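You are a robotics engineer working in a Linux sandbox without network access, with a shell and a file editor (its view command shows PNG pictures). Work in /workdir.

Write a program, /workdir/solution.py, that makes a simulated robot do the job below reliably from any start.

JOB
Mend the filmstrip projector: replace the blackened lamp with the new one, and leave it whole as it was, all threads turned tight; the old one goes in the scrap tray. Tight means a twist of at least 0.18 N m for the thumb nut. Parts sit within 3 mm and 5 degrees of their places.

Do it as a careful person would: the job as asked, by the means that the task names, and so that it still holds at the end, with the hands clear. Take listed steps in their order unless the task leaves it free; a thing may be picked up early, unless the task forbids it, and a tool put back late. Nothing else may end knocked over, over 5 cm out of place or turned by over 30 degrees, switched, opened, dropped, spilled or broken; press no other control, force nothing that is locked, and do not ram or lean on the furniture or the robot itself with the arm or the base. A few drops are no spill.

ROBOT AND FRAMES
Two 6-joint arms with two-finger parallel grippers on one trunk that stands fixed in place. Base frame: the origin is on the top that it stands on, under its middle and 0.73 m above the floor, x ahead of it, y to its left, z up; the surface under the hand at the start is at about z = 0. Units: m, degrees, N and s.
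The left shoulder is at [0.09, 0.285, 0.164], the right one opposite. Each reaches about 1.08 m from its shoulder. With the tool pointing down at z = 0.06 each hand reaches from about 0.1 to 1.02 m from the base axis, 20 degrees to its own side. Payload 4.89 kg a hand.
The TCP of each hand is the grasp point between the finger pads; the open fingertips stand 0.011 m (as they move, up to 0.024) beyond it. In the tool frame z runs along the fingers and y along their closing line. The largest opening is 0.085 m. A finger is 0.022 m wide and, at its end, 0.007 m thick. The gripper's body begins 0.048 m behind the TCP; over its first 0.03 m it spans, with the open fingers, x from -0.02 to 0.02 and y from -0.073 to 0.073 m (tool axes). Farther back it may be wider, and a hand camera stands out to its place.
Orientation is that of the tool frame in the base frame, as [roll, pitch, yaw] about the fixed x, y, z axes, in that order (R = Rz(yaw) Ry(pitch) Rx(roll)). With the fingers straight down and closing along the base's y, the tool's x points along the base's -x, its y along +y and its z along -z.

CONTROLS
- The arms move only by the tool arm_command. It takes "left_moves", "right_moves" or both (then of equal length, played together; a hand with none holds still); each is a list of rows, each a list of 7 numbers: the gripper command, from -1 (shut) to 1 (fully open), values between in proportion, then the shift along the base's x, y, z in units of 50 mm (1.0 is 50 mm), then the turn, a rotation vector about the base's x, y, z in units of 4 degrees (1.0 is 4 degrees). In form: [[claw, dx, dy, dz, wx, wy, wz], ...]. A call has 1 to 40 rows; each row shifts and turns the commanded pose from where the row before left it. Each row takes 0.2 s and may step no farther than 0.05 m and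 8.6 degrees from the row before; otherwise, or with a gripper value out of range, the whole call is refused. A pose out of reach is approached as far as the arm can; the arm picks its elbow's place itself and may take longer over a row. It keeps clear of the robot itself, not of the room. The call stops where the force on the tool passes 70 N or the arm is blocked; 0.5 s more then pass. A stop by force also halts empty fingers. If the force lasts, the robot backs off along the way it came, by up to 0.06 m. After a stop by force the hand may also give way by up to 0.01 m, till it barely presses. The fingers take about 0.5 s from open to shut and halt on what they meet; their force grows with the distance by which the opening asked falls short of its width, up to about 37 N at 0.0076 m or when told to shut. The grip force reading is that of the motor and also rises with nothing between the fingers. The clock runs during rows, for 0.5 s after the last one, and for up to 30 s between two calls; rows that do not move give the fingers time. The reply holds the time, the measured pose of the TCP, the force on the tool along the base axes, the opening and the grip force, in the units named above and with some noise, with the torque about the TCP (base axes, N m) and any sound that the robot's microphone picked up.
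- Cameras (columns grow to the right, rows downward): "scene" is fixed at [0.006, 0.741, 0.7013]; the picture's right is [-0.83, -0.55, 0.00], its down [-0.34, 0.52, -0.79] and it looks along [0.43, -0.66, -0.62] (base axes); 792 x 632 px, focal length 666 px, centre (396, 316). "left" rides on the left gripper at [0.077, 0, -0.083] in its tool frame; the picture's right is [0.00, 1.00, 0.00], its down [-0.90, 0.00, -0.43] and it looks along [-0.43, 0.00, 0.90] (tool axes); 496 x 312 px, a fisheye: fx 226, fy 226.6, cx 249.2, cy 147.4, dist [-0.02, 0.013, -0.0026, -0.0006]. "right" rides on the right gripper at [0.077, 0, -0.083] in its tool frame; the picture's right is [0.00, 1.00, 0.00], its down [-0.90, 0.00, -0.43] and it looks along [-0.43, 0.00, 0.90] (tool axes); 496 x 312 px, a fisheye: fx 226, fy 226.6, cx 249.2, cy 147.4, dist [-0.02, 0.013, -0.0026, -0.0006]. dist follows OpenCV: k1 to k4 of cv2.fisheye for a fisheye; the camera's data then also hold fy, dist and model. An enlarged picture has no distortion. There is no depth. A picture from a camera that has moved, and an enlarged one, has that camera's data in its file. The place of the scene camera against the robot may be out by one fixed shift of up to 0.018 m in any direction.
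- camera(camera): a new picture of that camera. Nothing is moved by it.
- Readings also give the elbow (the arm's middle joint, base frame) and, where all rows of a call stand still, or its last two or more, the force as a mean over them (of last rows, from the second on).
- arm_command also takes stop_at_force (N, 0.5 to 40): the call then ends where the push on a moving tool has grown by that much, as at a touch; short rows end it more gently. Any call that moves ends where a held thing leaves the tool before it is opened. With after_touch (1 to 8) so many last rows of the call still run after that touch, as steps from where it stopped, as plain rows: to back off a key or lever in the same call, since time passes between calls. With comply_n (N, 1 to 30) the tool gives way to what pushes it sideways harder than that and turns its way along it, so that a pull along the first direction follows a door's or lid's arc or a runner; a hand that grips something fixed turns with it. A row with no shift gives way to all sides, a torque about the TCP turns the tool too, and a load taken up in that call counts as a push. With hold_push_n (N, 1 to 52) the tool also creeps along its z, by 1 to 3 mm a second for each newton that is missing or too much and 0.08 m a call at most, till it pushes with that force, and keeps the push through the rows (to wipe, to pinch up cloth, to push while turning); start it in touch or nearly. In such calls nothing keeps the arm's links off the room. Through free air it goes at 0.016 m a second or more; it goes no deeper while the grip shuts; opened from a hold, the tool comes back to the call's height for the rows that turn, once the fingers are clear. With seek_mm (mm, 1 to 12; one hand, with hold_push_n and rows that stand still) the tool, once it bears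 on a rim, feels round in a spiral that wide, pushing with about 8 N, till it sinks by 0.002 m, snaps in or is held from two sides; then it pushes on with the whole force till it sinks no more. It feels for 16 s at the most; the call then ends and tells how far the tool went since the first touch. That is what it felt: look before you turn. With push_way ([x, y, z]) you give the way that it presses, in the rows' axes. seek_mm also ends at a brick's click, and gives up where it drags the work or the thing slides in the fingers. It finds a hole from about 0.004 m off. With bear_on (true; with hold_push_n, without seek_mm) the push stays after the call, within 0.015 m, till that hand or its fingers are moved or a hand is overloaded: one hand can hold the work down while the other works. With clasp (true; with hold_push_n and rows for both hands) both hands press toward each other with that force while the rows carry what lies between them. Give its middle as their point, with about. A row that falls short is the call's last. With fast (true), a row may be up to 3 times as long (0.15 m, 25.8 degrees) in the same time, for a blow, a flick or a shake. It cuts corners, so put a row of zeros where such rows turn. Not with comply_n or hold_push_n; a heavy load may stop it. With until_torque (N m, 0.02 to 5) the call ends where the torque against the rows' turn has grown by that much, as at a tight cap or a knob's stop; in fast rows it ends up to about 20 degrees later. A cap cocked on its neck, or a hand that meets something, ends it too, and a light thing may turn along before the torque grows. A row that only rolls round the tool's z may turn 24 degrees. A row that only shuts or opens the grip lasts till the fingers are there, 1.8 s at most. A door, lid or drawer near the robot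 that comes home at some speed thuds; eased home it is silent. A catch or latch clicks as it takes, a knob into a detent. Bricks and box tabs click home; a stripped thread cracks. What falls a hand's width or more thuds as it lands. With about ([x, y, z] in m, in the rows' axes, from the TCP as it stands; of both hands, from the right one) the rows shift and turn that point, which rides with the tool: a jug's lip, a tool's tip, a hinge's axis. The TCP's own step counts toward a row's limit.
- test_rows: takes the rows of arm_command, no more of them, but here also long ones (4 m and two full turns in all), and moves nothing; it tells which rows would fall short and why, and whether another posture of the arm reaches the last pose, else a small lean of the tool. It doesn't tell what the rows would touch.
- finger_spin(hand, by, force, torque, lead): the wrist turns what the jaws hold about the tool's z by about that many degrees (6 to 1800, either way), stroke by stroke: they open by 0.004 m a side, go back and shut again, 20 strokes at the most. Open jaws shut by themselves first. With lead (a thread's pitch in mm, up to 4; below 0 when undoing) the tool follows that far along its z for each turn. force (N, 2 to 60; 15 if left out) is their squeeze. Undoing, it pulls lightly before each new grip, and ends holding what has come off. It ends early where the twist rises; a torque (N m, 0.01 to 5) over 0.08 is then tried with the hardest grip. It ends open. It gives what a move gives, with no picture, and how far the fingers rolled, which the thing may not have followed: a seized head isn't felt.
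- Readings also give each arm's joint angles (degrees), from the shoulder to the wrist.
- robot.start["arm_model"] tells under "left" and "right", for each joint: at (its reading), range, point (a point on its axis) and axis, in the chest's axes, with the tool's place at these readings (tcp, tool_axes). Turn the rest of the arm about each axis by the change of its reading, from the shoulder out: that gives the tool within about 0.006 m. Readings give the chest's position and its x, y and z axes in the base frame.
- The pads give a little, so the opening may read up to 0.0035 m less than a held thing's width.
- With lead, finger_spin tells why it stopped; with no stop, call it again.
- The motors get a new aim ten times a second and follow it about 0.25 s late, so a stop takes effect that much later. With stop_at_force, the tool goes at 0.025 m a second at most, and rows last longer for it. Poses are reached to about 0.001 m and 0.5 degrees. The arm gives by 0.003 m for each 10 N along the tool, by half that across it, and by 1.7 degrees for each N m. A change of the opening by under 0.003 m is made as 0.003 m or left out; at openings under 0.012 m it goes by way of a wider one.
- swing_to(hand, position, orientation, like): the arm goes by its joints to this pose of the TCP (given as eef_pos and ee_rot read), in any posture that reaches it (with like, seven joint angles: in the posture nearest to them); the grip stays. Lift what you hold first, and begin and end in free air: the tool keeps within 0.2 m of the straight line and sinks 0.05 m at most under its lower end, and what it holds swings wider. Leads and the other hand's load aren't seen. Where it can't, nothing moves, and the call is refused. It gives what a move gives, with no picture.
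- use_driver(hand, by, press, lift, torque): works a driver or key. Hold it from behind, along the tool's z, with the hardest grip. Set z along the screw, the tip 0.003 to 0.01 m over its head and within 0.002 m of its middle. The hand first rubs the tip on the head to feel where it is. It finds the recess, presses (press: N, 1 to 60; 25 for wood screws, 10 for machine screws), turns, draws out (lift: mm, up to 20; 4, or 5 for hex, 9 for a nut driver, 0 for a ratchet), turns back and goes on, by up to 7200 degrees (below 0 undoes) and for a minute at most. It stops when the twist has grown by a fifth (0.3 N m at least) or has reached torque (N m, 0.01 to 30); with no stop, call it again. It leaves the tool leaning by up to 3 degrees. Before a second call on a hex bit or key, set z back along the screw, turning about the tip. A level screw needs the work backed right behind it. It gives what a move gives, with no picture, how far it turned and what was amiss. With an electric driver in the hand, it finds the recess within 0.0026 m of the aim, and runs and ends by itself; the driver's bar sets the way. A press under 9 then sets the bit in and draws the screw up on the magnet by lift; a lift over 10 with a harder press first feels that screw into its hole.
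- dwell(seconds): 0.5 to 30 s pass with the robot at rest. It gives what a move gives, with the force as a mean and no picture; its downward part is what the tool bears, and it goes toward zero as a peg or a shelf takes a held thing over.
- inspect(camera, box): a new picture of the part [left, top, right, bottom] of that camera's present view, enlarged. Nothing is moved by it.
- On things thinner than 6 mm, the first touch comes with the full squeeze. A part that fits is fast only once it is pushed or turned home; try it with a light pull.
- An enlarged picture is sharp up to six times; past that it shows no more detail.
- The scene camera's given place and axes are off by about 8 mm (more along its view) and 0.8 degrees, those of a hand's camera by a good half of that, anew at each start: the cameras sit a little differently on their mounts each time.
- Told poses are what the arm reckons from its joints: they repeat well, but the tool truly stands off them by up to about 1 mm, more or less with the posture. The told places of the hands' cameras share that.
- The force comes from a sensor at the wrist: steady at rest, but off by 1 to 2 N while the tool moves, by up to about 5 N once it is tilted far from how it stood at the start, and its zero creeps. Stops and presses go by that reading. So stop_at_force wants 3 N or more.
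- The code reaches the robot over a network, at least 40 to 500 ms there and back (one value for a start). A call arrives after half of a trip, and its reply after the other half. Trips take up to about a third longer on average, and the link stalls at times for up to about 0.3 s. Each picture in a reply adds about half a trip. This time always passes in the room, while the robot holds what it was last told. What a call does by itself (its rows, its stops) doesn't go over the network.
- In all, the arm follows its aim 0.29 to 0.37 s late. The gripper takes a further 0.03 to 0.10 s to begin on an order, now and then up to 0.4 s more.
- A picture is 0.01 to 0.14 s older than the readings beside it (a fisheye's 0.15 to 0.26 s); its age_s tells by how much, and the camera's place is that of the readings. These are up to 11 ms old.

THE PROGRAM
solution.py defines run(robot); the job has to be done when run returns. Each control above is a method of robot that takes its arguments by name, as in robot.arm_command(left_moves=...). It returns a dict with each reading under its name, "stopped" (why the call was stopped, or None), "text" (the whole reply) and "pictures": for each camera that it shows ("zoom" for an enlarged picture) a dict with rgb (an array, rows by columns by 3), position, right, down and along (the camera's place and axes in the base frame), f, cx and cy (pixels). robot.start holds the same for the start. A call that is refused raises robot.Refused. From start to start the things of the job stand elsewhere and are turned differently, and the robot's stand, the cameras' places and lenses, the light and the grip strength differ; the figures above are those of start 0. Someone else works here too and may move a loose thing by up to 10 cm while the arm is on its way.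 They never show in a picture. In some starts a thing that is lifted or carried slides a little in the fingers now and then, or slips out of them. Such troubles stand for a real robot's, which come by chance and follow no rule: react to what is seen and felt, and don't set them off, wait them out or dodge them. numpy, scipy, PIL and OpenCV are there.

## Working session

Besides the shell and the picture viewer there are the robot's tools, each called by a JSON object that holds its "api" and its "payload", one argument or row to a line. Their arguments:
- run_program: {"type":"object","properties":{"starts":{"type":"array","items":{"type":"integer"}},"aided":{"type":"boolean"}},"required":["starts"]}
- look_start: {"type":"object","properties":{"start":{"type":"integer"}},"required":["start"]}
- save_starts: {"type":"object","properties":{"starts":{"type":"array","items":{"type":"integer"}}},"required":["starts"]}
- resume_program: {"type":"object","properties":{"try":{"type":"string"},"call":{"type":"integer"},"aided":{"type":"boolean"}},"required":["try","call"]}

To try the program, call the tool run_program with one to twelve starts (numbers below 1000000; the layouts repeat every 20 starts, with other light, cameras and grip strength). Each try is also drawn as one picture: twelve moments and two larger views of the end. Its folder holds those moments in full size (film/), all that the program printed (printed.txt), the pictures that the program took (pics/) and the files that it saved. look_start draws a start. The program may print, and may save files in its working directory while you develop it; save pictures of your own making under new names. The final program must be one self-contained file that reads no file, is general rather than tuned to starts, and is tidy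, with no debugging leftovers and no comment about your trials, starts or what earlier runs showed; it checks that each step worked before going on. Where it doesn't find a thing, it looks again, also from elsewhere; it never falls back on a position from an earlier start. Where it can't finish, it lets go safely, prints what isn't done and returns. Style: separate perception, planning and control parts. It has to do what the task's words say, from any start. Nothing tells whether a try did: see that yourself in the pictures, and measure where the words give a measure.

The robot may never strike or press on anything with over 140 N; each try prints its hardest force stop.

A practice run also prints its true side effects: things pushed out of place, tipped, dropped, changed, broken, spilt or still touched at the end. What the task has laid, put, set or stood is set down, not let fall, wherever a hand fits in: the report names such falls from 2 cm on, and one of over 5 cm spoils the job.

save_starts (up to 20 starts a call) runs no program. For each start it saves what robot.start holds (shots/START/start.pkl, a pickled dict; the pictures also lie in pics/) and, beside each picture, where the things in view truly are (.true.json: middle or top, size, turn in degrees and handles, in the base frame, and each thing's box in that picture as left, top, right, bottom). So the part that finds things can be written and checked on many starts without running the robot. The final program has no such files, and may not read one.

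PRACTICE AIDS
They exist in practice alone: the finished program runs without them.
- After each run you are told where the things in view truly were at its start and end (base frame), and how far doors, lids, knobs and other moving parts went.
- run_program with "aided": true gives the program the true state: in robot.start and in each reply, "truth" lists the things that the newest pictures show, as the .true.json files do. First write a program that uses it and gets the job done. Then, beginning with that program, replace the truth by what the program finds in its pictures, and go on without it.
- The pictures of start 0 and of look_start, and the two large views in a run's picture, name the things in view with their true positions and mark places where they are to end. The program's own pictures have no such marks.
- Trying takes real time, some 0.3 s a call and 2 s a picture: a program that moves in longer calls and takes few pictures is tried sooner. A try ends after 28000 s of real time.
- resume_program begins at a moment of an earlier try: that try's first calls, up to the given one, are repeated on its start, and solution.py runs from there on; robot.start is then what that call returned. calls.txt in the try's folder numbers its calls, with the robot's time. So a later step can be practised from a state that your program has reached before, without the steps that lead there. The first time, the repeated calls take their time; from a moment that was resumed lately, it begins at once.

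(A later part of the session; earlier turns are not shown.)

```bash
cd /workdir; cat src/f_job.py
```

```text
# ==================================================================================================
# The job
# ==================================================================================================

WORK_MIDDLE, WORK_RADIUS = np.array([0.36, 0.0, 0.0]), 0.45
VANTAGES = [pointing_down((0.37, y, 0.36), pitch=20) for y in (0.0, -0.18, 0.22)]
TURNED_VANTAGES = [turned(vantage, turn(z=yaw)) for yaw in (90, -90) for vantage in VANTAGES]
HIGH = 0.42
TORQUE = 0.27  # N m, half as much again as counts as tight


class Lost(Failure):
    """Things are not where they were."""

    def __init__(self, *names):
        super().__init__(f"the {' and the '.join(names)} could not be seen in place")
        self.names = names


class Job:
    """The steps of the job. Each starts from the scene as it is, so it can be tried again."""

    TRIES = 12

    def __init__(self, robot):
        self.robot = robot
        self.arm = Arm(robot, "left")
        self.scene = Scene()
        self.eye = Eye(self.arm, self.scene)
        self.planner = Planner(self.arm, self.scene)
        self.pinch = None
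        self.tried = []  # the tool poses of grips that have come to nothing
        self.lost = set()  # things that have to be looked for, or were only seen from afar
        self.hemmed = None  # a part that the hand could not get at
        self.fitted = set()  # parts that were put on and felt to go home

    def steps(self):
        steps = [("make room", self.make_room), ("find the projector", self.find_projector),
                 ("calibrate the camera", self.calibrate), ("find the other things", self.survey),
                 ("stand the new lamp up", self.stand_lamp)]
        steps += [(f"take the {name} off", partial(self.remove, name)) for name in (*NUTS, *COVERS[::-1])]
        steps += [("put the old lamp in the scrap tray", self.scrap)]
        steps += [(f"fit the {name}", partial(self.install, name)) for name in ("new lamp", *COVERS)]
        steps += [(f"screw the {name} tight", partial(self.fasten, name)) for name in NUTS[::-1]]
        return steps + [("check the work", self.check)]

    def attempt(self, label, step):
        for tried in range(self.TRIES):
            try:
                if tried:
                    self.recover()
                step()
                return True
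            except Failure as failure:
                print(f"Trying to {label}: {failure}.")
                self.note(failure)
        return False

    def note(self, failure):
        if isinstance(failure, Dropped) and self.scene.held:
            self.lost.add(self.scene.held)
            self.scene.mounted.discard(self.scene.held)
            self.scene.let_go(self.arm.pose)
        elif isinstance(failure, Lost):
            self.lost.update(failure.names)
        elif isinstance(failure, Hemmed):
            self.hemmed = failure.name
            self.lost.add(failure.name)

    def give_up(self):
        """Set down what is held, at a free place or else straight under the hand, and take the hand away."""
        for step in (self.get_clear, self.put_away, self.let_down, self.get_clear, self.withdraw):
            try:
                step()
            except Failure as failure:
                print(f"While stopping: {failure}.")
                self.note(failure)

    # ---- Moving about ----------------------------------------------------------------------------

    def go(self, goals):
        """Go to the first of some poses that can be reached."""
        self.arm.follow(self.planner.first_route(goals))

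    def travel(self, path):
        """Follow a path, and make sure before its descent that the things stand where they stood."""
        top = max(index for index, tool in enumerate(path) if tool[2, 3] > max(p[2, 3] for p in path) - 1e-4)
        self.arm.follow(path[:top + 1])
        missing = self.eye.missing(self.lost)
        if missing:
            raise Lost(*missing)
        if path[top + 1:]:
            self.arm.follow(path[top + 1:])

    def make_room(self):
        other = Arm(self.robot, "right")
        other.move(at_height(other.pose, HIGH), 0.04)
        other.move(pointing_down((0.50, -0.43, HIGH + 0.03)), 0.04)
        self.arm.move(at_height(self.arm.pose, HIGH), 0.04)

    def withdraw(self):
        self.go(VANTAGES)

    def get_clear(self):
        """Take the hand out from among the things."""
        if self.scene.held:
            for _ in range(5):
                if not self.planner.passable(self.arm.pose, self.arm.opening):
                    self.arm.move(shift(z=0.03) @ self.arm.pose, 0.008)
        else:
            self.arm.open(np.clip(self.arm.opening + 0.012, 0.03, FULL_OPENING))
            if not self.planner.passable(self.arm.pose, self.arm.opening):
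                self.arm.move(backed_off(self.arm.pose), 0.01)

    def recover(self):
        self.get_clear()
        self.withdraw()
        if "leaflet" in self.scene.poses:  # it is so light that a falling part can shift it
            self.eye.measure("leaflet", self.eye.close_view("leaflet"), 0.03)
        self.lost.update(self.eye.missing(self.lost))
        for name in [name for name in KINDS if name in self.lost]:
            self.search(name)
        if self.hemmed:
            self.make_way()

    def make_way(self):
        """Move the nearest loose part away from the one that the hand could not get at."""
        name, self.hemmed = self.hemmed, None
        body = self.scene.body(name)
        gaps = {other: body.gap(loose, 0.08) for other, loose in self.scene.bodies(name, *self.scene.mounted).items()
                if KINDS[other].pinches}
        if min(gaps.values(), default=1) < 0.08:
            other = min(gaps, key=gaps.get)
            self.take(other)
            self.put_down(other, [spot for spot in self.planner.spots(other) if body.distance(spot) > 0.12])

    # ---- Looking ---------------------------------------------------------------------------------

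    def still_seated(self, name):
        """Whether a part that was last on or over its seat is there."""
        self.scene.mounted.discard(name)
        seat = self.scene.seat(name)
        if name in self.scene.poses and norm((place(self.scene.poses[name]) - place(seat))[:2]) < 0.04:
            views = []
            for _ in range(2):
                self.go(lookouts(carry(seat, KINDS[name].shape.middle), views))
                self.locate("projector")
                views.append(self.eye.view(carry(self.scene.seat(name), KINDS[name].shape.middle),
                                           KINDS[name].shape.radius + 0.03))
                if self.eye.finds_seated(name, views[-1]):
                    return True
        self.fitted.discard(name)
        return False

    def finds(self, name, not_at):
        """Poses in which a thing seems to be, from one vantage after another. The doubtful ones come last."""
        areas, vantages, doubtful = [(WORK_MIDDLE, WORK_RADIUS)], VANTAGES + TURNED_VANTAGES, []
        if name in self.scene.poses:
            last = self.scene.body(name).middle * (1, 1, 0)
            areas.insert(0, (last, 0.14))
            vantages.insert(0, pointing_down(last + (0, 0, 0.3), pitch=15))
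        for vantage in vantages:
            with suppress(NoWay):
                self.go([vantage])
                fits = self.eye.find(name, areas, not_at)
                doubtful += [(merit, pose) for merit, pose in fits if merit <= SURE]
                yield from (pose for merit, pose in fits if merit > SURE)
        for _, pose in sorted(doubtful, key=lambda fit: -fit[0]):
            if apart(carry(pose, KINDS[name].shape.middle), not_at):
                yield pose

    def search(self, name):
        """Find a thing anew: on its seat, near where it was, or anywhere."""
        self.lost.add(name)
        if not (name in SEATS and self.still_seated(name) or self.found_loose(name)):
            raise Failure(f"the {name} was not found")
        if not (KINDS[name].pinches and self.scene.held):
            self.lost.remove(name)

    def found_loose(self, name):
        """Whether a thing is found. A part is examined too, but not past a load, which would hide it."""
        mistaken = []
        for pose in self.finds(name, mistaken):
            self.scene.record(name, pose)
            with suppress(NoWay):
                if not KINDS[name].pinches or self.scene.held or self.examine(name):
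                    return True
            mistaken.append(carry(pose, KINDS[name].shape.middle))
        return False

    def examine(self, name):
        """Measure a part that may lie in any way, and what it may lie on, from two sides. Tells whether it is there.

        The projector is left out: from so near, the hand hides too much of it.
        """
        taken, good = [], []
        while len(good) < 2 and len(taken) < len(good) + 2:
            middle = self.scene.body(name).middle
            self.go(lookouts(middle, taken, self.scene.bodies(name).values()))
            for support, body in self.scene.bodies("projector", *self.lost).items():
                if support in SUPPORTS and body.distance(middle) < 0.06:
                    self.eye.measure(support, self.eye.close_view(support))
            taken.append(self.eye.close_view(name, 0.03))
            if self.eye.make_out(name, [*good, taken[-1]]):
                good.append(taken[-1])
        return len(good) == 2

    def find_projector(self):
        self.scene.mounted = {"old lamp", *COVERS, *NUTS}
        self.search("projector")
        self.search("leaflet")

    def calibrate(self):
        """Find how the camera sits on its mount by looking at the hood from all round."""
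        self.eye.correction = np.eye(4)
        views, poses = [], []
        for height, yaw, pitch in ((0.30, 0, 15), (0.22, 0, 0), (0.22, -110, 0), (0.22, 110, 0)):
            projector = self.scene.poses["projector"]
            self.go([pointing_down(carry(projector, (0, 0, height)), yaw, pitch)])
            view = self.eye.close_view("hood").without("hood", "clamp bar", "chimney", "old lamp", "projector")
            pose, support = fit_uncalibrated(view, self.scene.body("hood"))
            if support < HOOD.support:
                raise Lost("projector")
            views.append(view)
            poses.append(pose)
        correction, hood, miss = solve_mount(views, poses)
        if miss > 3.0:
            raise Lost("projector")
        self.eye.correction = correction
        self.scene.poses["projector"] = hood @ inv(SEATS["hood"].pose)
        self.scene.poses.update({name: self.scene.seat(name) for name in self.scene.mounted})

    def survey(self):
        for name in ("tray", "holder", "new lamp"):
            self.search(name)
        for vantage in (VANTAGES[2], *VANTAGES[:2]):
            self.go([vantage])
            self.scene.table.update(self.eye.view())

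    def locate(self, name):
        """Measure a thing that should be in view; one that lies on its side may have rolled."""
        radius = 0.022 if tilt(self.scene.poses[name]) > 45 else 0.010
        if not self.eye.measure(name, self.eye.close_view(name), radius):
            raise Lost("projector", name) if name in self.scene.mounted else Lost(name)

    # ---- Taking and setting down -----------------------------------------------------------------

    def reach_for(self, name):
        """Put the open fingers round a part."""
        self.put_away()
        if name in self.lost:
            self.search(name)
        grip, path = self.planner.grip(name, self.tried)
        self.tried.append(grip.tool)
        self.arm.open(grip.pinch.opening)
        self.travel(path)
        if name in self.scene.mounted:
            self.locate("projector")
        self.locate(name)
        grip = self.planner.renewed(name, grip)
        self.arm.move(backed_off(grip.tool, 0.035))
        if self.arm.feel(grip.tool, 6) and norm(place(self.arm.pose) - place(grip.tool)) > 0.004:
            raise Lost(name)
        return grip

    def hold(self, name, grip):
        """Shut the fingers, which centres the part between them."""
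        if not self.arm.close(grip.pinch.width):
            raise Lost(name)
        short = place(inv(self.arm.pose) @ grip.tool) * (1, 0, 1)
        self.scene.held, self.scene.in_hand, self.pinch = name, shift(*short) @ grip.in_hand, grip.pinch
        self.fitted.discard(name)
        self.tried.clear()

    def lift(self, name):
        goal = shift(z=0.03) @ self.arm.pose
        if name in self.scene.mounted:
            if "lamp" in name.split() and not self.arm.pull(45):
                self.release()
                raise Failure("the lamp does not come out of its socket")
            goal = self.planner.off_the_posts()
            self.scene.mounted.remove(name)
        self.arm.move(goal, 0.008)

    def take(self, name):
        if self.scene.held != name:
            self.hold(name, self.reach_for(name))
            self.lift(name)
        self.scene.mounted.discard(name)
        if not self.eye.measure_load():
            self.park(name)
            raise Lost(name)

    def release(self):
        self.arm.open(self.pinch.opening)
        self.scene.let_go(self.arm.pose)
        self.arm.move(backed_off(self.arm.pose), 0.01)

    def put_down(self, name, spots, leans=(0,), on=None):
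        """Stand the held part at one of the spots, or lay it there if it can't be stood up."""
        goal, path = self.planner.set_down(name, self.pinch, spots, leans)
        self.travel(path)
        if on:
            before = self.scene.poses[on]
            self.locate(on)
            goal = self.scene.poses[on] @ inv(before) @ goal
        slack = 0.005 if self.eye.measure_load() else 0.022
        tool = goal @ inv(self.scene.in_hand)
        self.arm.move(shift(z=slack + 0.005) @ tool)
        touched = self.arm.feel(shift(z=-slack - 0.015) @ tool, 4)
        if not touched or self.arm.pose[2, 3] > tool[2, 3] + slack:
            raise Failure(f"the {name} did not come to rest where it should")
        self.release()
        self.scene.poses[name][2, 3] = goal[2, 3]
        if not (tilt(goal) < 10 and self.eye.measure(name, self.eye.close_view(name))):
            self.search(name)

    def park(self, name):
        self.put_down(name, self.planner.spots(name))

    def put_away(self):
        if self.scene.held:
            self.park(self.scene.held)

    def let_down(self):
        if self.scene.held and self.arm.feel(at_height(self.arm.pose, 0), 4):
            self.release()

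    def stand_lamp(self):
        for _ in range(4):
            if self.scene.held is None and tilt(self.scene.poses["new lamp"]) < 10:
                return
            self.take("new lamp")
            self.park("new lamp")
        raise Failure("the new lamp still lies on its side")

    # ---- Taking the projector apart --------------------------------------------------------------

    def unscrew(self, name):
        grip = self.reach_for(name)
        for _ in range(8):
            free = "come off" in self.arm.spin(-1800)
            if not free:
                self.centre_on(name)
                free = self.arm.close(grip.pinch.width) and self.arm.pull(6)
            if free:
                self.hold(name, Grip(grip.pinch, self.arm.pose @ grip.in_hand, grip.in_hand))
                self.lift(name)
                return
        raise Failure(f"the {name} does not come off")

    def centre_on(self, name):
        """Measure a nut between the open fingers, and set them square round it again."""
        self.scene.poses[name][2, 3] += self.arm.pose[2, 3] - self.planner.options(name)[0].tool[2, 3]
        if not self.eye.measure(name, self.eye.close_view(name), 0.005, THREADED):
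            raise Lost("projector", name)
        self.arm.move(pointing_down(place(self.planner.options(name)[0].tool), heading(self.arm.pose[:3, 1]) - 90))

    def in_the_way(self, name):
        x, y, _ = carry(inv(self.scene.poses["projector"]), self.scene.body(name).middle)
        return self.scene.held == name or abs(x) < 0.07 and -0.16 < y < 0.05

    def remove(self, name):
        if name in self.scene.mounted and name in NUTS and self.scene.held != name:
            self.unscrew(name)
        if self.in_the_way(name):
            self.take(name)
            self.park(name)

    def in_tray(self, name):
        middle = carry(inv(self.scene.poses["tray"]), self.scene.body(name).middle)
        return self.scene.held != name and np.all(np.abs(middle) < (0.045, 0.035, 0.04))

    def scrap(self):
        if not self.in_tray("old lamp"):
            self.take_upright("old lamp")
            spots = [(0, 0), (0.015, 0), (-0.015, 0), (0, 0.012), (0, -0.012)]
            self.put_down("old lamp", carry(self.scene.poses["tray"], [(*spot, TRAY_FLOOR) for spot in spots]),
                          leans=(0, 4, 8), on="tray")

    # ---- Putting it together ---------------------------------------------------------------------

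    def take_upright(self, name):
        """Take a part so that it hangs straight under the hand, standing it up first if need be."""
        for _ in range(5):
            self.take(name)
            if self.pinch is KINDS[name].pinches[0] and tilt(DOWN @ self.scene.in_hand) < (3 if name in NUTS else 6):
                return
            self.park(name)
        raise Failure(f"the {name} does not hang straight")

    def over_seat(self, name, height):
        """The tool's pose at which the held part is that high over its seat."""
        seat, in_hand = self.scene.seat(name), self.scene.in_hand
        twins = [seat @ turn(z=yaw) @ inv(in_hand) for yaw in ((0,) if name == "hood" else (0, 180))]
        return shift(z=height) @ max(twins, key=lambda tool: tool[1, 1])

    def height_over_seat(self, name):
        return self.arm.pose[2, 3] - self.over_seat(name, 0)[2, 3]

    def offer(self, name):
        """Line the held part up with its seat, just over where it meets its guide."""
        clear = POST_TOP + 0.02 - SEATS[name].pose[2, 3]
        aside = self.scene.poses["projector"][:3, 1] * (0.09 if name == "hood" else 0.035)
        self.travel(self.planner.first_route([shift(*aside) @ self.over_seat(name, clear)]))
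        self.locate("projector")
        self.eye.measure_load()
        self.arm.move(self.over_seat(name, clear))
        self.arm.move(self.over_seat(name, clear - 0.008), 0.008)
        self.locate("projector")
        self.eye.measure_load()
        if self.arm.feel(self.over_seat(name, SEATS[name].entry + 0.006)):
            raise Failure(f"the {name} met something over its seat")
        self.arm.move(self.over_seat(name, SEATS[name].entry + 0.003))

    def lower(self, name, slack):
        """Lower the held part until it bears within `slack` of its seat, feeling for the way in if it catches."""
        for _ in range(7):
            before = self.height_over_seat(name)
            self.arm.feel(shift(z=-0.004 - before) @ self.arm.pose)
            height = self.height_over_seat(name)
            if before - height < 0.001:
                if height < slack:
                    return
                self.arm.press(8, seek_mm=3)
                self.arm.move(turned(self.arm.pose, turn(*rotation_between(self.arm.pose, self.over_seat(name, 0)))))
        raise Failure(f"the {name} does not go down on its seat")

    def snapped(self):
        """Whether the lamp was heard to snap in, and not to pop out since."""
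        return self.arm.sounds.rfind("snap") > self.arm.sounds.rfind("pop")

    def push_home(self, name):
        for force in (22, 34, 48):
            self.arm.press(force)
            if self.snapped():
                return
        raise Failure(f"the {name} did not snap in")

    def verify(self, name):
        """Make sure that a part that was let go of sits on its seat."""
        self.fitted.add(name)
        self.scene.poses[name] = self.scene.seat(name)
        self.locate(name)

    def install(self, name):
        if name in self.fitted:
            return
        self.take_upright(name)
        self.arm.sounds = ""
        self.offer(name)
        self.lower(name, 0.005)
        if name == "new lamp":
            self.push_home(name)
        self.scene.mounted.add(name)
        self.release()
        if name == "new lamp" and not self.snapped():
            raise Failure(f"the {name} came loose again")
        self.verify(name)

    def start_nut(self, name):
        """Bring a nut onto its thread, and leave the fingers round it."""
        if name in self.scene.mounted and self.scene.held != name:
            self.reach_for(name)
            return
        self.take_upright(name)
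        self.offer(name)
        self.lower(name, 0.009)
        self.scene.let_go(self.arm.pose)
        self.scene.mounted.add(name)

    def fasten(self, name):
        if name in self.fitted:
            return
        self.start_nut(name)
        stops = 0
        for _ in range(8):
            stops = stops + 1 if "rose to the torque" in self.arm.spin(1800, torque=TORQUE) else 0
            self.centre_on(name)
            if stops == 2:  # the second stop, with the fingers set square again, confirms the first
                self.arm.move(backed_off(self.arm.pose), 0.01)
                if self.scene.poses[name][2, 3] < self.scene.seat(name)[2, 3] + 0.003:
                    return self.verify(name)
                self.unscrew(name)
                raise Failure(f"the {name} jammed before it was down")
        raise Failure(f"the {name} does not get tight")

    def check(self):
        """Look the work over, and leave the hand high over it."""
        self.scrap()
        for name in NUTS:
            self.fasten(name)
        for names in (("tray", "old lamp"), ("projector", "hood", *NUTS)):
            self.go(lookouts(self.scene.body(names[1]).middle))
            for name in names:
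                self.locate(name)
        self.withdraw()
        if not self.in_tray("old lamp"):
            raise Failure("the old lamp is not in the tray")


def run(robot):
    job = Job(robot)
    steps = job.steps()
    for index, (label, step) in enumerate(steps):
        if not job.attempt(label, step):
            job.give_up()
            print("Not done:", "; ".join(label for label, _ in steps[index:]))
            return
    print("The lamp is replaced and the projector is whole again.")
```

```bash
cd /workdir; cat src/b_models.py src/e_control.py
```

```text
# ==================================================================================================
# Models of the hand and of the things
# ==================================================================================================

FULL_OPENING = 0.085
PAD = 0.011
DOWN = turn(y=180)
CAMERA = Shape(bulk=[Block(0.050, 0.110, -0.028, 0.028, -0.135, -0.070),
                     Block(0.030, 0.080, -0.028, 0.028, -0.150, -0.110)])


def fingertip(opening):
    """How far the fingertips stand beyond the TCP."""
    return 0.0245 - 0.0135 * (opening / FULL_OPENING) ** 2.6


@lru_cache(maxsize=None)
def gripper(millimetres):
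    """The gripper at an opening, in the tool frame."""
    tip, gap = fingertip(millimetres / 1000), millimetres / 2000
    links = [(PAD, 0.008, tip - 0.020, tip), (0.013, 0.015, tip - 0.042, tip - 0.020),
             (0.020, 0.032, -0.050, tip - 0.042)]
    fingers = [Block(-x, x, *sorted((side * gap, side * (gap + thick))), z0, z1)
               for x, thick, z0, z1 in links for side in (-1, 1)]
    return Shape(bulk=fingers + [Block(-0.020, 0.020, -0.073, 0.073, -0.085, -0.048),
                                 Block(-0.039, 0.039, -0.060, 0.060, -0.180, -0.085)])


def hand(tool, opening):
    return Body(gripper(round(opening * 1000)), tool)


# Each tint tests a pixel's redness, blueness and brightness: log ratios, relative to the table's.
TINTS = {
    "table": lambda r, b, v: (r + b < 0.13) & (r > -0.2) & (r < 0.09) & (b > -0.13) & (b < 0.12),
    "blue": lambda r, b, v: (b > 0.13) & (b - r > 0.14),
    "red": lambda r, b, v: (r > 0.6) & (b > -0.3),
    "wood": lambda r, b, v: (r > 0.18) & (r < 0.5) & (b < -0.08) & (b > -0.42),
    "brass": lambda r, b, v: np.where(((b < -0.24) & (r > 0.08) & (r < 0.7)) | ((v > 0.45) & (b < 0.05)) | (v > 0.7),
                                      1.0, 0.5 * ((b < -0.05) & (r > 0.1) & (r < 0.7))),
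    "clear": lambda r, b, v: (r + b > 0.075) & (r < 0.28) & (b > -0.04) & (b - r < 0.13) & (v > -0.8),
    "black": lambda r, b, v: (r + b > 0.11) & (r < 0.45) & (b > -0.1) & (b - r < 0.16) & (v < -0.1),
}


def patch(x0, x1, y0, y1, z, columns=4, rows=4):
    return grid(np.linspace(x0, x1, columns), np.linspace(y0, y1, rows), z).reshape(-1, 3)


def rings(radius, *heights, count=8):
    angle = np.linspace(0, 2 * np.pi, count, endpoint=False)
    return np.array([(radius * np.cos(a), radius * np.sin(a), z) for z in heights for a in angle])


def border(x0, x1, y0, y1, z, count=24):
    points = rectangle(x0, x1, y0, y1, z)[:, :3]
    return points[::len(points) // count]


@dataclass
class Pinch:
    """A way to hold a part. The pads meet `height` up its axis and reach `depth` past that point."""
    height: float
    depth: float
    width: float
    opening: float
    way: tuple = None  # the closing line in the part's frame; None for any diameter
    asides: tuple = (0,)  # how far off the middle of the pads the part may be taken


@dataclass
class Kind:
    """A sort of thing. Its frame stands on the middle of its foot, with z up."""
    shape: Shape
    patches: list  # (tint, points) that tell it in a picture; "not " before a tint turns the test round
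    period: float = 0  # the turn about z after which it looks the same; 0 if it is round
    rests: tuple = ((0, 0),)  # the turns about x and y in which it can lie
    topples: tuple = ()  # turns from which it falls by itself into a more upright rest
    leans: tuple = ()  # turns in which it can stay propped against a wall
    pinches: tuple = ()  # the first is the one with which it goes on the projector
    support: float = 0.4  # the share of its outline that has to show as edges

    def resting(self, rest):
        """The pose in which it lies on the plane z = 0, its middle over the origin."""
        pose = turn(*rest) @ shift(*-self.shape.middle)
        return shift(z=-carry(pose, self.shape.points)[:, 2].min()) @ pose


POST = 0.042
POST_TOP = 0.1505
TRAY_FLOOR = 0.004

# The projector's frame stands under the lamp, with x along the two posts and the lens toward -y.
PROJECTOR = Kind(
    Shape([Block(-0.0622, 0.0622, -0.155, 0.045, 0, 0.027),
           Block(-0.051, 0.051, -0.0255, 0.0255, 0.027, 0.0355),
           *(Round((0.036, 0.005), (0.112, 0.005), x=x) for x in (-POST, POST)),
           *(Round((0.112, 0.003), (0.1495, 0.003), (POST_TOP, 0.002), x=x) for x in (-POST, POST)),
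           *(Round((0.027, 0.012), (0.0925, 0.012), x=x, y=-0.068) for x in (-0.046, 0.046)),
           *(Round((0.0925, 0.0073), (0.1015, 0.007), x=x, y=-0.068) for x in (-0.046, 0.046))],
          bulk=[Block(-0.031, 0.031, -0.072, -0.057, 0.028, 0.107),
                Block(-0.019, 0.019, -0.150, -0.030, 0.055, 0.094),
                Round((0.036, 0.018), (0.042, 0.018)), Round((0.042, 0.011), (0.052, 0.011))]),
    [("blue", np.vstack([patch(-0.056, -0.04, -0.148, -0.1, 0.028, 2), patch(0.04, 0.056, -0.148, -0.1, 0.028, 2),
                         patch(-0.056, 0.056, 0.038, 0.038, 0.028, 8, 1)])),
     ("blue", patch(-0.026, 0.026, -0.065, -0.065, 0.105, 6, 1)),
     ("not blue", patch(-0.012, 0.012, -0.145, -0.085, 0.08, 3)),
     ("not blue", patch(-0.046, 0.046, -0.074, -0.062, 0.092, 2, 3)),
     ("not blue", border(-0.072, 0.072, -0.165, 0.055, 0.028))],
    period=360, support=0.33)

HOOD = Kind(
    Shape([Block(-0.055, 0.055, -0.029, 0.029, 0, 0.104)],
          [rectangle(x - 0.0015, x + 0.0015, -0.02, 0.02, 0.104) for x in 0.008 * np.arange(-2, 3)]),
    [("blue", border(-0.053, 0.053, -0.027, 0.027, 0.102)), ("blue", border(-0.053, 0.053, -0.027, 0.027, 0.002))],
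    period=180, pinches=(Pinch(0.095, 0.010, 0.058, 0.080, (0, 1, 0)),))


def bar_shape(foot, plate, top, **more):
    return Shape([Block(-0.05, 0.05, -0.011, 0.011, foot, plate), Block(-0.0176, 0.0176, -0.007, 0.007, plate, top)],
                 [circle(0.004, z, x) for x in (-POST, POST) for z in (foot, plate)], **more)


# The bar's edges are rounded, so they show inside its bulk, and most of all from above.
BAR = Kind(
    bar_shape(0.0014, 0.0034, 0.0152, sideways=bar_shape(0.0003, 0.0037, 0.016),
              bulk=[Block(-0.05, 0.05, -0.011, 0.011, 0, 0.0034, opaque=False),
                    Block(-0.0176, 0.0176, -0.0066, 0.0066, 0.0034, 0.0166, opaque=False)]),
    [("brass", np.vstack([border(-0.048, 0.048, -0.008, 0.008, 0.002),
                          patch(-0.015, 0.015, -0.004, 0.004, 0.013, 4, 2)]))],
    period=180, rests=((0, 0), (107, 0), (180, 0)), topples=((35, 0), (135, 0)),
    pinches=(Pinch(0.012, 0.0055, 0.014, 0.034, (0, 1, 0)),
             Pinch(0.012, 0.0055, 0.0356, 0.052, (1, 0, 0)),
             Pinch(0.0185, 0.0055, 0.0356, 0.052, (1, 0, 0), (0, 0.003, -0.003)),
             Pinch(0.002, 0.0025, 0.022, 0.032, (0, 1, 0)),
             Pinch(0.0083, 0.005, 0.0166, 0.028, (0, 0, 1))))

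CHIMNEY = Kind(
    Shape([Round((0, 0.022), (0.075, 0.022))], [circle(0.022, 0.058), circle(0.022, 0.008)]),
    [("black", np.vstack([rings(0.019, 0.061, 0.073), rings(0.008, 0.067)]))],
    rests=((0, 0), (0, 90), (0, 180)),
    pinches=(Pinch(0.068, 0.008, 0.044, 0.062), Pinch(0.0375, 0.012, 0.044, 0.062), Pinch(0.012, 0.008, 0.044, 0.062),
             Pinch(0.0375, 0.010, 0.075, FULL_OPENING, (0, 0, 1), (0, 0.010, -0.010))))

NUT = Kind(
    Shape([Round((0.004, 0.0132), (0.014, 0.0132)), Round((0, 0.007), (0.004, 0.007))],
          [circle(0.004, 0), circle(0.0032, 0.014)]),
    [("brass", rings(0.011, 0.006, 0.013))],
    rests=((0, 0), (0, 90), (0, 180)), topples=((0, 15),), leans=((0, 45), (0, 135)),
    pinches=(Pinch(0.009, 0.006, 0.027, 0.045),))


def lamp_kind(glass):
    return Kind(
        Shape([Round((0, 0.0066), (0.0012, 0.008), (0.018, 0.008)),
               Round((0.018, 0.008), (0.0251, 0.0125), (0.0524, 0.0125), (0.0599, 0.0087), (0.0627, 0.001),
                     opaque=glass == "black")]),
        [(glass, np.vstack([rings(0.010, 0.028, 0.04, 0.052), rings(0.004, 0.058)])),
         ("brass", rings(0.005, 0.005, 0.011, 0.017))],
        rests=((0, 0), (0, 90)), support=0.35,
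        pinches=(Pinch(0.041, 0.009, 0.0245, 0.039),
                 Pinch(0.0313, 0.008, 0.062, 0.078, (0, 0, 1), (0, 0.005, -0.005, 0.008, -0.008)),
                 Pinch(0.006, 0.006, 0.016, 0.028)))


TRAY = Kind(
    Shape(marks=[*(rectangle(-0.0555, 0.0555, -0.0454, 0.0454, z) for z in (0.0042, 0.0203)),
                 rectangle(-0.053, 0.053, -0.0428, 0.0428, 0.0203)],
          bulk=[Block(-0.055, 0.055, -0.045, 0.045, 0, TRAY_FLOOR),
                *(Block(x - 0.002, x + 0.002, -0.045, 0.045, 0, 0.020) for x in (-0.053, 0.053)),
                *(Block(-0.055, 0.055, y - 0.002, y + 0.002, 0, 0.020) for y in (-0.043, 0.043))]),
    [("red", border(-0.051, 0.051, -0.041, 0.041, 0.018)), ("not red", border(-0.064, 0.064, -0.054, 0.054, 0.018))],
    period=180)

HOLDER = Kind(
    Shape([Block(-0.04, 0.04, -0.04, 0.04, 0, 0.010), Round((0.010, 0.013), (0.022, 0.013))]),
    [("wood", border(-0.037, 0.037, -0.037, 0.037, 0.010)), ("not wood", border(-0.047, 0.047, -0.047, 0.047, 0.005))],
    period=90)

LEAFLET = Kind(
    Shape([Block(0, 0.002, -0.21, 0.21, 0, 0.297)]),
    [("clear", np.array([(0, y, z) for y in np.linspace(-0.202, 0.202, 12) for z in (0.008, 0.11)])),
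     ("table", patch(-0.012, -0.012, -0.2, 0.2, -0.006, 1, 12)),
     ("not clear", np.array([(0, y, z) for y in (-0.222, 0.222) for z in (0.01, 0.04, 0.07, 0.1)]))],
    period=360, rests=((0, 26.8),))

KINDS = {"projector": PROJECTOR, "leaflet": LEAFLET, "tray": TRAY, "holder": HOLDER,
         "hood": HOOD, "clamp bar": BAR, "chimney": CHIMNEY, "first nut": NUT, "second nut": NUT,
         "old lamp": lamp_kind("black"), "new lamp": lamp_kind("clear")}


@dataclass
class Seat:
    """Where a part sits on the projector."""
    pose: np.ndarray
    entry: float  # how high over that it first meets its guide
    askew: tuple = ()  # poses in which it can hang when it has missed its guide


def hooked_poses():
    """The bar with one hole on a post. Its free end lies on the other post, or on the chimney, or hangs beside it."""
    ways = [(0.118, 0, 22, roll) for roll in (0, -12, 12)]
    ways += [(0.1115, side * yaw, 0, 0) for yaw in (10, 18, 26) for side in (-1, 1)]
    ways += [(0.135, side * yaw, -22, 0) for yaw in (12, 24) for side in (-1, 1)]
    return tuple(turn(z=end) @ shift(-POST, 0, height) @ turn(z=yaw) @ turn(y=-pitch) @ turn(x=roll) @ shift(POST)
                 for height, yaw, pitch, roll in ways for end in (0, 180))


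SEATS = {"old lamp": Seat(shift(z=0.042), 0.010), "new lamp": Seat(shift(z=0.042), 0.010),
         "chimney": Seat(shift(z=0.036), 0.006), "clamp bar": Seat(shift(z=0.1115), 0.038, hooked_poses()),
         "hood": Seat(shift(z=0.030), 0.019),
         "first nut": Seat(shift(-POST, 0, 0.134), 0.016), "second nut": Seat(shift(POST, 0, 0.134), 0.016)}
NUTS = ("first nut", "second nut")
COVERS = ("chimney", "clamp bar", "hood")
SUPPORTS = ("projector", "hood", "tray", "holder")


# ==================================================================================================
# Control
# ==================================================================================================

class Dropped(Failure):
    """The held part has left the fingers."""


class Arm:
    """One arm of the robot. Every move checks that it got there and still holds what it held."""

    ROW_SHIFT, ROW_TURN, ROWS = 0.05, 4.0, 40
    GIVE = np.array([0.00015, 0.00015, 0.0003])  # metres for each newton, with the tool pointing down

    def __init__(self, robot, side):
        self.robot, self.side = robot, side
        self.readings = dict(robot.start)
        self.claw = 1.0
        self.held_width = None
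        self.idle_force = self.force
        self.sounds = ""

    def reading(self, name):
        return self.readings[f"{self.side}_{name}"]

    @property
    def pose(self):
        pose = shift(*self.reading("eef_pos"))
        pose[:3, :3] = Rotation.from_euler("xyz", self.reading("ee_rot"), degrees=True).as_matrix()
        return pose

    @property
    def joints(self):
        return self.reading("joint angles")

    @property
    def opening(self):
        return self.reading("grip_width")

    @property
    def force(self):
        return np.array(self.reading("contact_force"))

    def call(self, control, **arguments):
        try:
            reply = getattr(self.robot, control)(**arguments)
        except self.robot.Refused as refusal:
            raise Failure(f"{control} was refused: {refusal}") from None
        self.readings.update(reply)
        self.sounds += " ".join(text for text in reply["text"].splitlines() if text.startswith("heard"))
        return reply

    def rows(self, path):
        return [[self.claw, *map(float, (place(end) - place(start)) / self.ROW_SHIFT),
                 *map(float, rotation_between(start, end) / self.ROW_TURN)]
                for start, end in zip([self.pose, *path], path)]

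    def still(self, count):
        return [[self.claw, 0, 0, 0, 0, 0, 0]] * count

    def command(self, rows, **options):
        """Play rows. Returns why they were stopped, or None."""
        for first in range(0, len(rows), self.ROWS):
            reply = self.call("arm_command", **{f"{self.side}_moves": rows[first:first + self.ROWS]}, **options)
            if self.held_width is not None and self.opening < 0.5 * self.held_width:
                self.held_width = None
                raise Dropped("the part slipped out of the fingers")
            if "out of reach" in reply["text"]:
                raise Failure("the arm fell short of its goal")
            if reply["stopped"]:
                return reply["stopped"]
        return None

    def reaches(self, path):
        """Whether the arm can follow a path; of a long one, the end is tested in full and the rest at intervals."""
        poses = path[:-10][::len(path) // (self.ROWS - 10) + 1] + path[-10:]
        return "every row is in reach" in self.call("test_rows", **{f"{self.side}_moves": self.rows(poses)})["text"]

    def follow(self, path):
        """Go along a path through free air and come to rest."""
        goal = path[-1]
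        stopped = self.command(self.rows(path) + self.still(2))
        if not stopped and norm(place(self.pose) - place(goal)) > 0.002 and norm(self.force) < 8:
            stopped = self.command(self.rows(straight(self.pose, goal)) + self.still(2))
        if stopped or norm(place(self.pose) - place(goal)) > 0.006:
            raise Failure(f"the hand did not get to its goal ({stopped or 'it hangs on something'})")
        self.idle_force = self.force

    def move(self, goal, step=0.02):
        self.follow(straight(self.pose, goal, step))

    def feel(self, goal, force=5.0):
        """Go slowly toward a goal. Tells whether a touch stopped the hand."""
        return self.command(self.rows(straight(self.pose, goal, 0.004)), stop_at_force=force) is not None

    def ease(self, offset):
        """Shift the hand's aim a little, whether or not the hand can follow."""
        self.command(self.rows([shift(*offset) @ self.pose]) + self.still(2))

    def press(self, force, **options):
        """Push straight down, then take the load off."""
        self.command(self.still(10), hold_push_n=force, push_way=[0, 0, -1], **options)
        for _ in range(3):
            if norm(self.force) > 5:
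                self.ease(self.GIVE * self.force)

    def pull(self, limit):
        """Draw up little by little. Tells whether what is held came free; if not, the hand goes back."""
        start = self.pose[2, 3]
        for _ in range(25):
            self.ease((0, 0, 0.0015))
            risen, pull = self.pose[2, 3] - start, (self.idle_force - self.force)[2]
            if risen > 0.003 and pull < 3:
                return True
            if pull > limit or risen > 0.015:
                break
        self.ease((0, 0, -risen - self.GIVE[2] * pull))
        return False

    def open(self, width):
        self.claw, self.held_width = float(np.clip(2 * width / FULL_OPENING - 1, -1, 1)), None
        self.command(self.still(2))

    def close(self, width):
        """Shut the fingers. Tells whether they hold something about that wide."""
        self.claw = -1.0
        self.command(self.still(2))
        if abs(self.opening - width) < 0.0035:
            self.held_width = width
        return self.held_width is not None

    def spin(self, angle, **options):
        """Turn a nut stroke by stroke. Returns why the fingers stopped."""
        self.held_width = None
        reply = self.call("finger_spin", hand=self.side, by=angle, force=30, lead=np.copysign(1.0, angle), **options)
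        self.claw = -1.0 if self.reading("finger_force") > 10 else 2 * self.opening / FULL_OPENING - 1
        return reply["stopped"] or ""
```

```bash
cd /workdir; wc -l runs/045_start3022/calls.txt; cut -c1-170 runs/045_start3022/calls.txt | sed -n '1,5p'; ls runs/045_start3022/pics | wc -l; cat dev/descents.py; cat dev/mont.py; cat dev/raw.py
```

```text
691 runs/045_start3022/calls.txt
1 1.5 s arm_command
2 4.7 s arm_command
3 6.2 s arm_command
4 6.3 s test_rows
5 11.5 s arm_command
512
import sys,glob,re
for d in sorted(glob.glob(f'/workdir/runs/{sys.argv[1]}*')):
    L=[l.split() for l in open(d+'/calls.txt')]; L=[l for l in L if l[0].isdigit()]
    s=''.join(l[3][0] if l[3][0] in 'iacft' else '?' for l in L); t=[float(l[1]) for l in L]
    out=[]
    for m in re.finditer('ciia{2,4}ii(a+)',s):
        a,b=m.span(1); out.append('%d%s'%(b-a,'S'*sum(t[k]-t[k-1]>7.5 for k in range(a+1,b))))
    print(d.split('/')[-1],' '.join(out))
import cv2,sys,glob,numpy as np,os
def mont(fs,out,cols=3,W=528,H=None):
    ims=[cv2.imread(f) for f in fs]
    H=H or max(int(i.shape[0]*W/i.shape[1]) for i in ims)
    ts=[]
    for f,i in zip(fs,ims):
        s=min(W/i.shape[1],H/i.shape[0]); i=cv2.resize(i,None,fx=s,fy=s,interpolation=cv2.INTER_AREA if s<1 else cv2.INTER_CUBIC)
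        t=np.zeros((H,W,3),np.uint8); t[:i.shape[0],:i.shape[1]]=i[:H,:W]
        cv2.putText(t,os.path.basename(f)[:-4],(3,14),0,0.5,(0,255,255),1); ts.append(t)
    while len(ts)%cols: ts.append(np.zeros_like(ts[0]))
    cv2.imwrite(out,np.vstack([np.hstack(ts[i:i+cols]) for i in range(0,len(ts),cols)]))
if __name__=='__main__':
    run=sys.argv[1]; d=sorted(glob.glob(f'/workdir/runs/{run}*'))[0]
    cols=int(sys.argv[2]); W=int(sys.argv[3])
    if len(sys.argv)>4: fs=sum([sorted(glob.glob(f'{d}/pics/{int(a):03d}_*.png')) if a.isdigit() else sorted(glob.glob(f'{d}/{a}')) for a in sys.argv[4:]],[])
    else: fs=[f for f in sorted(glob.glob(d+'/pics/*.png')) if '000_' not in f]
    mont(fs,'/workdir/pics/a.png',cols,W)
exec(open('/workdir/dev/pl.py').read())
import json
def raw(run,n,like):
    """a final-build picture, with the calibration and things of a dbg record"""
    f=glob.glob(f'/workdir/runs/{run}/pics/{n:03d}_*.png')[0]; pic=json.load(open(f[:-4]+'.json')); pic['rgb']=cv2.imread(f)[:,:,::-1]
    st=like; s=Scene(); vars(s).update(pickle.loads(pickle.dumps(st['scene'])))
    tool=camera_pose(pic)@inv(st['eye']['mount'])
    v=View(pic,st['eye']['correction'],st['eye']['table_colour'],{'hand':hand(tool,0.045),**s.bodies()}); v.scene=s; v.tool=tool; v.n=n
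    return v
```

View /workdir/runs/045_start3022/film.png

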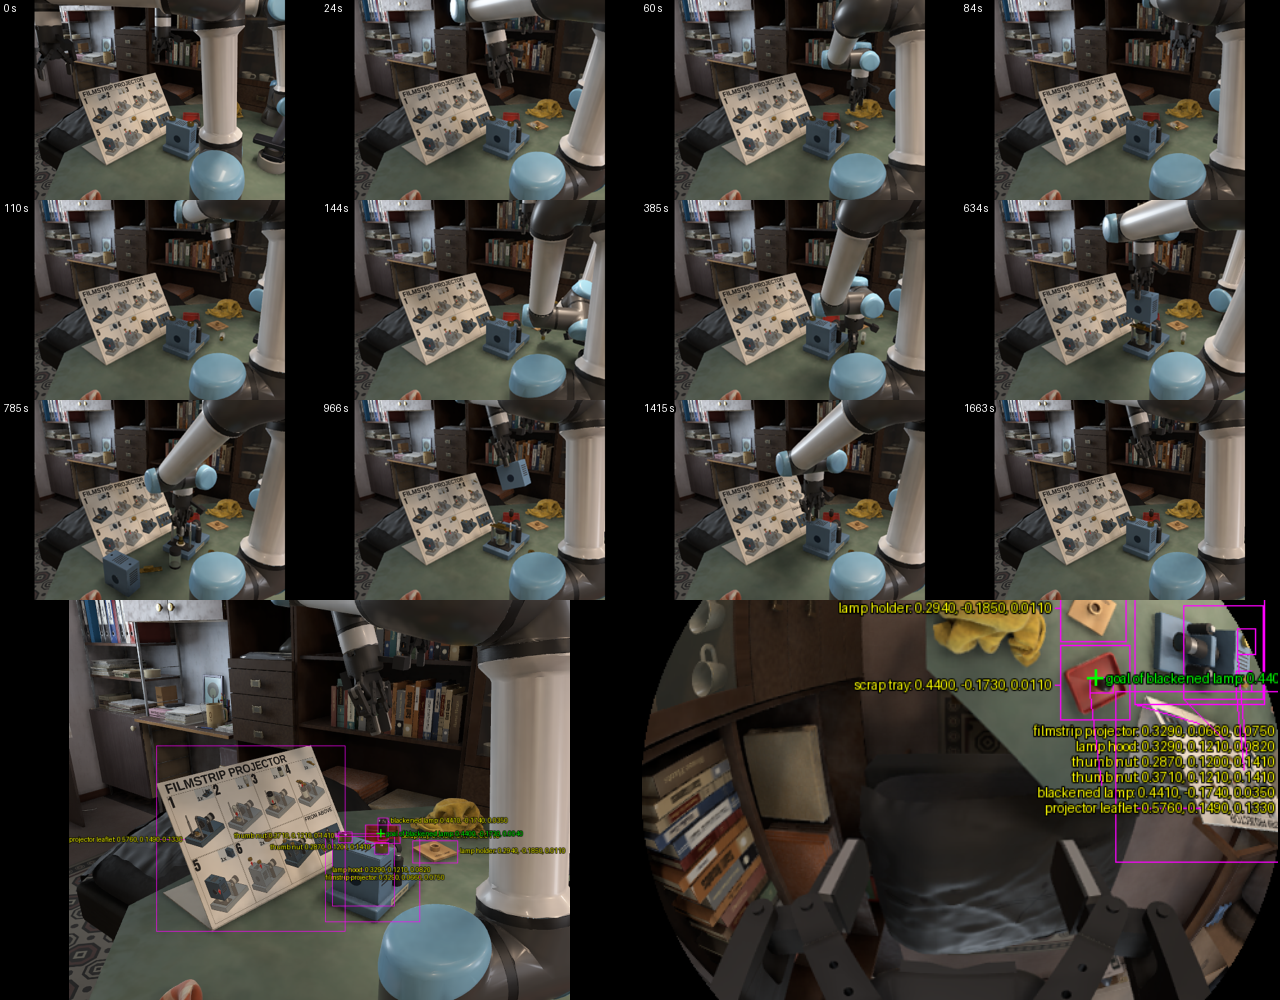

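```bash
cd /workdir; awk '$2>860 && $2<1330' runs/045_start3022/calls.txt | awk '{printf "%s:%s:%s ", $1,$2,substr($4,1,4)}' | fold -w 200; echo; ls runs/045_start3022/pics | grep png | tr '\n' ' ' | fold -w 200; cat runs/045_start3022/pics/150_*.json
```

```text
353:863.7:arm_ 354:865.1:arm_ 355:866.6:arm_ 356:867.8:arm_ 357:869.1:arm_ 358:871.5:arm_ 359:871.6:insp 360:873.1:test 361:874.6:arm_ 362:877.2:arm_ 363:877.3:came 364:879.1:arm_ 365:879.2:insp 366:8
80.9:arm_ 367:883.5:arm_ 368:884.8:arm_ 369:886.7:arm_ 370:886.8:insp 371:887.5:test 372:892.6:arm_ 373:892.7:came 374:892.9:insp 375:893.7:insp 376:895.4:arm_ 377:896.9:arm_ 378:897.0:insp 379:898.1:
insp 380:899.4:arm_ 381:900.7:arm_ 382:904.0:arm_ 383:905.2:arm_ 384:906.5:arm_ 385:908.8:arm_ 386:908.9:insp 387:909.4:test 388:910.7:arm_ 389:914.0:arm_ 390:914.1:came 391:915.8:arm_ 392:915.9:insp 
393:917.6:arm_ 394:920.1:arm_ 395:922.1:arm_ 396:924.0:arm_ 397:924.1:insp 398:924.6:test 399:930.4:arm_ 400:930.5:came 401:930.6:insp 402:930.9:insp 403:931.8:insp 404:934.1:arm_ 405:935.6:arm_ 406:9
35.7:insp 407:936.8:insp 408:938.2:arm_ 409:940.2:arm_ 410:940.4:test 411:944.3:arm_ 412:944.4:insp 413:944.6:came 414:944.8:insp 415:945.3:test 416:946.6:arm_ 417:946.7:came 418:952.0:arm_ 419:952.1:
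insp 420:952.9:insp 421:955.3:arm_ 422:956.6:arm_ 423:956.7:insp 424:957.7:insp 425:959.0:arm_ 426:961.0:arm_ 427:961.2:test 428:965.1:arm_ 429:965.2:insp 430:965.5:came 431:965.7:insp 432:966.1:test 
433:967.5:arm_ 434:967.5:came 435:972.8:arm_ 436:972.9:insp 437:973.6:insp 438:975.9:arm_ 439:977.2:arm_ 440:977.3:insp 441:978.3:insp 442:979.7:arm_ 443:981.6:arm_ 444:981.8:test 445:985.7:arm_ 446:9
85.8:insp 447:986.1:came 448:986.3:insp 449:986.8:test 450:988.1:arm_ 451:988.2:came 452:993.5:arm_ 453:993.6:insp 454:994.4:insp 455:996.7:arm_ 456:998.2:arm_ 457:998.3:insp 458:999.3:insp 459:1000.7
:arm_ 460:1002.6:arm_ 461:1002.8:test 462:1006.8:arm_ 463:1006.8:insp 464:1007.1:came 465:1007.3:insp 466:1007.8:test 467:1009.1:arm_ 468:1009.2:came 469:1014.5:arm_ 470:1014.6:insp 471:1015.3:insp 47
2:1017.6:arm_ 473:1019.2:arm_ 474:1019.3:insp 475:1020.4:insp 476:1021.8:arm_ 477:1023.8:arm_ 478:1023.9:test 479:1027.9:arm_ 480:1028.0:insp 481:1028.2:came 482:1028.4:insp 483:1028.9:test 484:1030.3
:arm_ 485:1030.4:came 486:1035.6:arm_ 487:1035.7:insp 488:1036.4:insp 489:1038.7:arm_ 490:1040.3:arm_ 491:1040.4:insp 492:1041.3:insp 493:1042.7:arm_ 494:1044.6:arm_ 495:1044.8:test 496:1048.7:arm_ 49
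7:1048.8:insp 498:1049.1:came 499:1049.3:insp 500:1049.8:test 501:1051.2:arm_ 502:1051.3:came 503:1056.5:arm_ 504:1056.6:insp 505:1057.3:insp 506:1059.6:arm_ 507:1060.9:arm_ 508:1061.0:insp 509:1062.1
:insp 510:1063.5:arm_ 511:1065.5:arm_ 512:1065.6:test 513:1069.5:arm_ 514:1069.7:insp 515:1069.9:came 516:1070.1:insp 517:1070.6:test 518:1071.9:arm_ 519:1072.0:came 520:1077.3:arm_ 521:1077.3:insp 52
2:1078.2:insp 523:1080.5:arm_ 524:1081.8:arm_ 525:1081.9:insp 526:1083.0:insp 527:1084.5:arm_ 528:1086.4:arm_ 529:1086.6:test 530:1090.5:arm_ 531:1090.6:insp 532:1090.9:came 533:1091.0:insp 534:1092.4
:test 535:1093.7:arm_ 536:1093.8:came 537:1102.6:arm_ 538:1104.8:arm_ 539:1104.8:insp 540:1106.4:arm_ 541:1107.5:arm_ 542:1109.4:arm_ 543:1110.0:test 544:1119.0:arm_ 545:1121.4:arm_ 546:1121.5:insp 54
7:1121.8:came 548:1122.0:insp 549:1124.2:test 550:1125.5:arm_ 551:1125.7:came 552:1134.5:arm_ 553:1136.6:arm_ 554:1136.7:insp 555:1138.2:arm_ 556:1139.5:arm_ 557:1140.6:arm_ 558:1142.6:arm_ 559:1143.2
:test 560:1151.9:arm_ 561:1154.0:arm_ 562:1154.1:insp 563:1154.3:came 564:1154.5:insp 565:1156.0:test 566:1157.3:arm_ 567:1157.4:came 568:1166.2:arm_ 569:1168.3:arm_ 570:1168.4:insp 571:1170.1:arm_ 57
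2:1171.7:arm_ 573:1173.0:arm_ 574:1175.3:arm_ 575:1175.4:insp 576:1175.8:test 577:1177.0:arm_ 578:1178.5:arm_ 579:1178.6:came 580:1180.0:arm_ 581:1180.1:insp 582:1181.8:arm_ 583:1184.3:arm_ 584:1186.3
:arm_ 585:1188.2:arm_ 586:1188.3:insp 587:1188.8:test 588:1194.9:arm_ 589:1195.0:came 590:1195.2:insp 591:1195.5:insp 592:1196.3:insp 593:1198.6:arm_ 594:1200.0:arm_ 595:1200.0:insp 596:1201.0:insp 59
7:1207.4:arm_ 598:1208.7:arm_ 599:1210.9:arm_ 600:1212.1:arm_ 601:1213.4:arm_ 602:1215.8:arm_ 603:1215.8:insp 604:1217.8:test 605:1219.2:arm_ 606:1221.5:arm_ 607:1221.6:came 608:1223.5:arm_ 609:1223.7
:insp 610:1225.7:arm_ 611:1228.2:arm_ 612:1230.2:arm_ 613:1232.1:arm_ 614:1232.2:insp 615:1233.2:test 616:1238.2:arm_ 617:1238.3:came 618:1238.5:insp 619:1239.3:insp 620:1241.1:arm_ 621:1242.7:arm_ 62
2:1242.8:insp 623:1244.1:insp 624:1245.5:arm_ 625:1246.8:arm_ 626:1248.5:arm_ 627:1249.6:arm_ 628:1314.3:fing 629:1314.5:insp 630:1315.9:arm_ 
000_left.png 000_right.png 000_scene.png 008_left.png 009_zoom.png 013_left.png 014_zoom.png 018_zoom.png 021_zoom.png 025_zoom.png 030_zoom.png 034_left.png 035_zoom.png 038_left.png 039_zoom.png 043
_left.png 044_zoom.png 048_zoom.png 049_zoom.png 053_zoom.png 054_zoom.png 058_left.png 061_left.png 065_left.png 070_left.png 072_zoom.png 078_zoom.png 083_left.png 085_zoom.png 094_left.png 095_zoom
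.png 098_zoom.png 102_zoom.png 107_left.png 109_zoom.png 115_zoom.png 118_left.png 121_zoom.png 126_zoom.png 131_left.png 132_zoom.png 133_zoom.png 139_zoom.png 146_zoom.png 154_zoom.png 162_zoom.png 
165_left.png 167_zoom.png 173_zoom.png 177_left.png 178_zoom.png 179_zoom.png 184_zoom.png 192_zoom.png 201_zoom.png 204_left.png 206_zoom.png 211_zoom.png 215_left.png 216_zoom.png 217_zoom.png 218_z
oom.png 224_zoom.png 227_left.png 228_zoom.png 230_zoom.png 235_zoom.png 239_left.png 240_zoom.png 241_zoom.png 242_zoom.png 247_zoom.png 251_left.png 253_zoom.png 258_zoom.png 262_left.png 263_zoom.p
ng 264_zoom.png 265_zoom.png 270_zoom.png 273_left.png 274_zoom.png 275_zoom.png 278_zoom.png 283_zoom.png 287_left.png 289_zoom.png 290_zoom.png 299_zoom.png 302_left.png 303_zoom.png 306_zoom.png 30
7_zoom.png 312_zoom.png 316_left.png 318_zoom.png 323_zoom.png 326_left.png 327_zoom.png 328_zoom.png 329_zoom.png 332_zoom.png 333_zoom.png 344_zoom.png 348_left.png 349_zoom.png 351_zoom.png 355_zoo
m.png 356_left.png 357_zoom.png 360_left.png 361_zoom.png 364_zoom.png 368_zoom.png 372_left.png 374_zoom.png 379_zoom.png 382_left.png 383_zoom.png 384_zoom.png 385_zoom.png 388_zoom.png 389_zoom.png
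 397_zoom.png 401_left.png 403_zoom.png 408_zoom.png 411_left.png 412_zoom.png 413_zoom.png 416_zoom.png 417_zoom.png 424_zoom.png 428_left.png 430_zoom.png 436_zoom.png 439_left.png 440_zoom.png 441_
zoom.png 442_zoom.png 445_zoom.png 446_zoom.png 451_zoom.png 452_left.png 453_zoom.png 456_left.png 458_zoom.png 459_zoom.png 462_zoom.png 463_zoom.png 468_zoom.png 469_left.png 470_zoom.png 474_left.
png 476_zoom.png 477_zoom.png 480_zoom.png 481_zoom.png 486_zoom.png 487_left.png 488_zoom.png 491_left.png 493_zoom.png 494_zoom.png 497_zoom.png 498_zoom.png 503_zoom.png 504_left.png 505_zoom.png 5
08_left.png 510_zoom.png 511_zoom.png 515_zoom.png 516_zoom.png 521_zoom.png 522_left.png 523_zoom.png 526_left.png 528_zoom.png 529_zoom.png 532_zoom.png 533_zoom.png 538_zoom.png 539_left.png 540_zo
om.png 543_left.png 545_zoom.png 546_zoom.png 549_zoom.png 550_zoom.png 555_zoom.png 556_left.png 557_zoom.png 561_left.png 563_zoom.png 564_zoom.png 567_zoom.png 568_zoom.png 573_zoom.png 574_left.pn
g 575_zoom.png 578_left.png 581_zoom.png 588_zoom.png 589_left.png 590_zoom.png 593_left.png 597_zoom.png 605_zoom.png 606_left.png 607_zoom.png 610_left.png 613_zoom.png 618_zoom.png 622_left.png 624
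_zoom.png 629_zoom.png 633_left.png 634_zoom.png 635_zoom.png 636_zoom.png 639_zoom.png 640_zoom.png 647_zoom.png 651_left.png 653_zoom.png 658_zoom.png 661_left.png 662_zoom.png 663_zoom.png 666_zoom
.png 667_zoom.png 674_zoom.png 677_zoom.png 681_zoom.png 684_zoom.png 687_zoom.png 691_left.png 693_zoom.png 698_zoom.png 701_left.png 702_zoom.png 703_zoom.png 706_zoom.png 707_zoom.png 714_zoom.png 
717_zoom.png 721_zoom.png 724_zoom.png 727_zoom.png 730_zoom.png 731_zoom.png 734_zoom.png 735_zoom.png 736_zoom.png 737_zoom.png cat: 'runs/045_start3022/pics/150_*.json': No such file or directory
```

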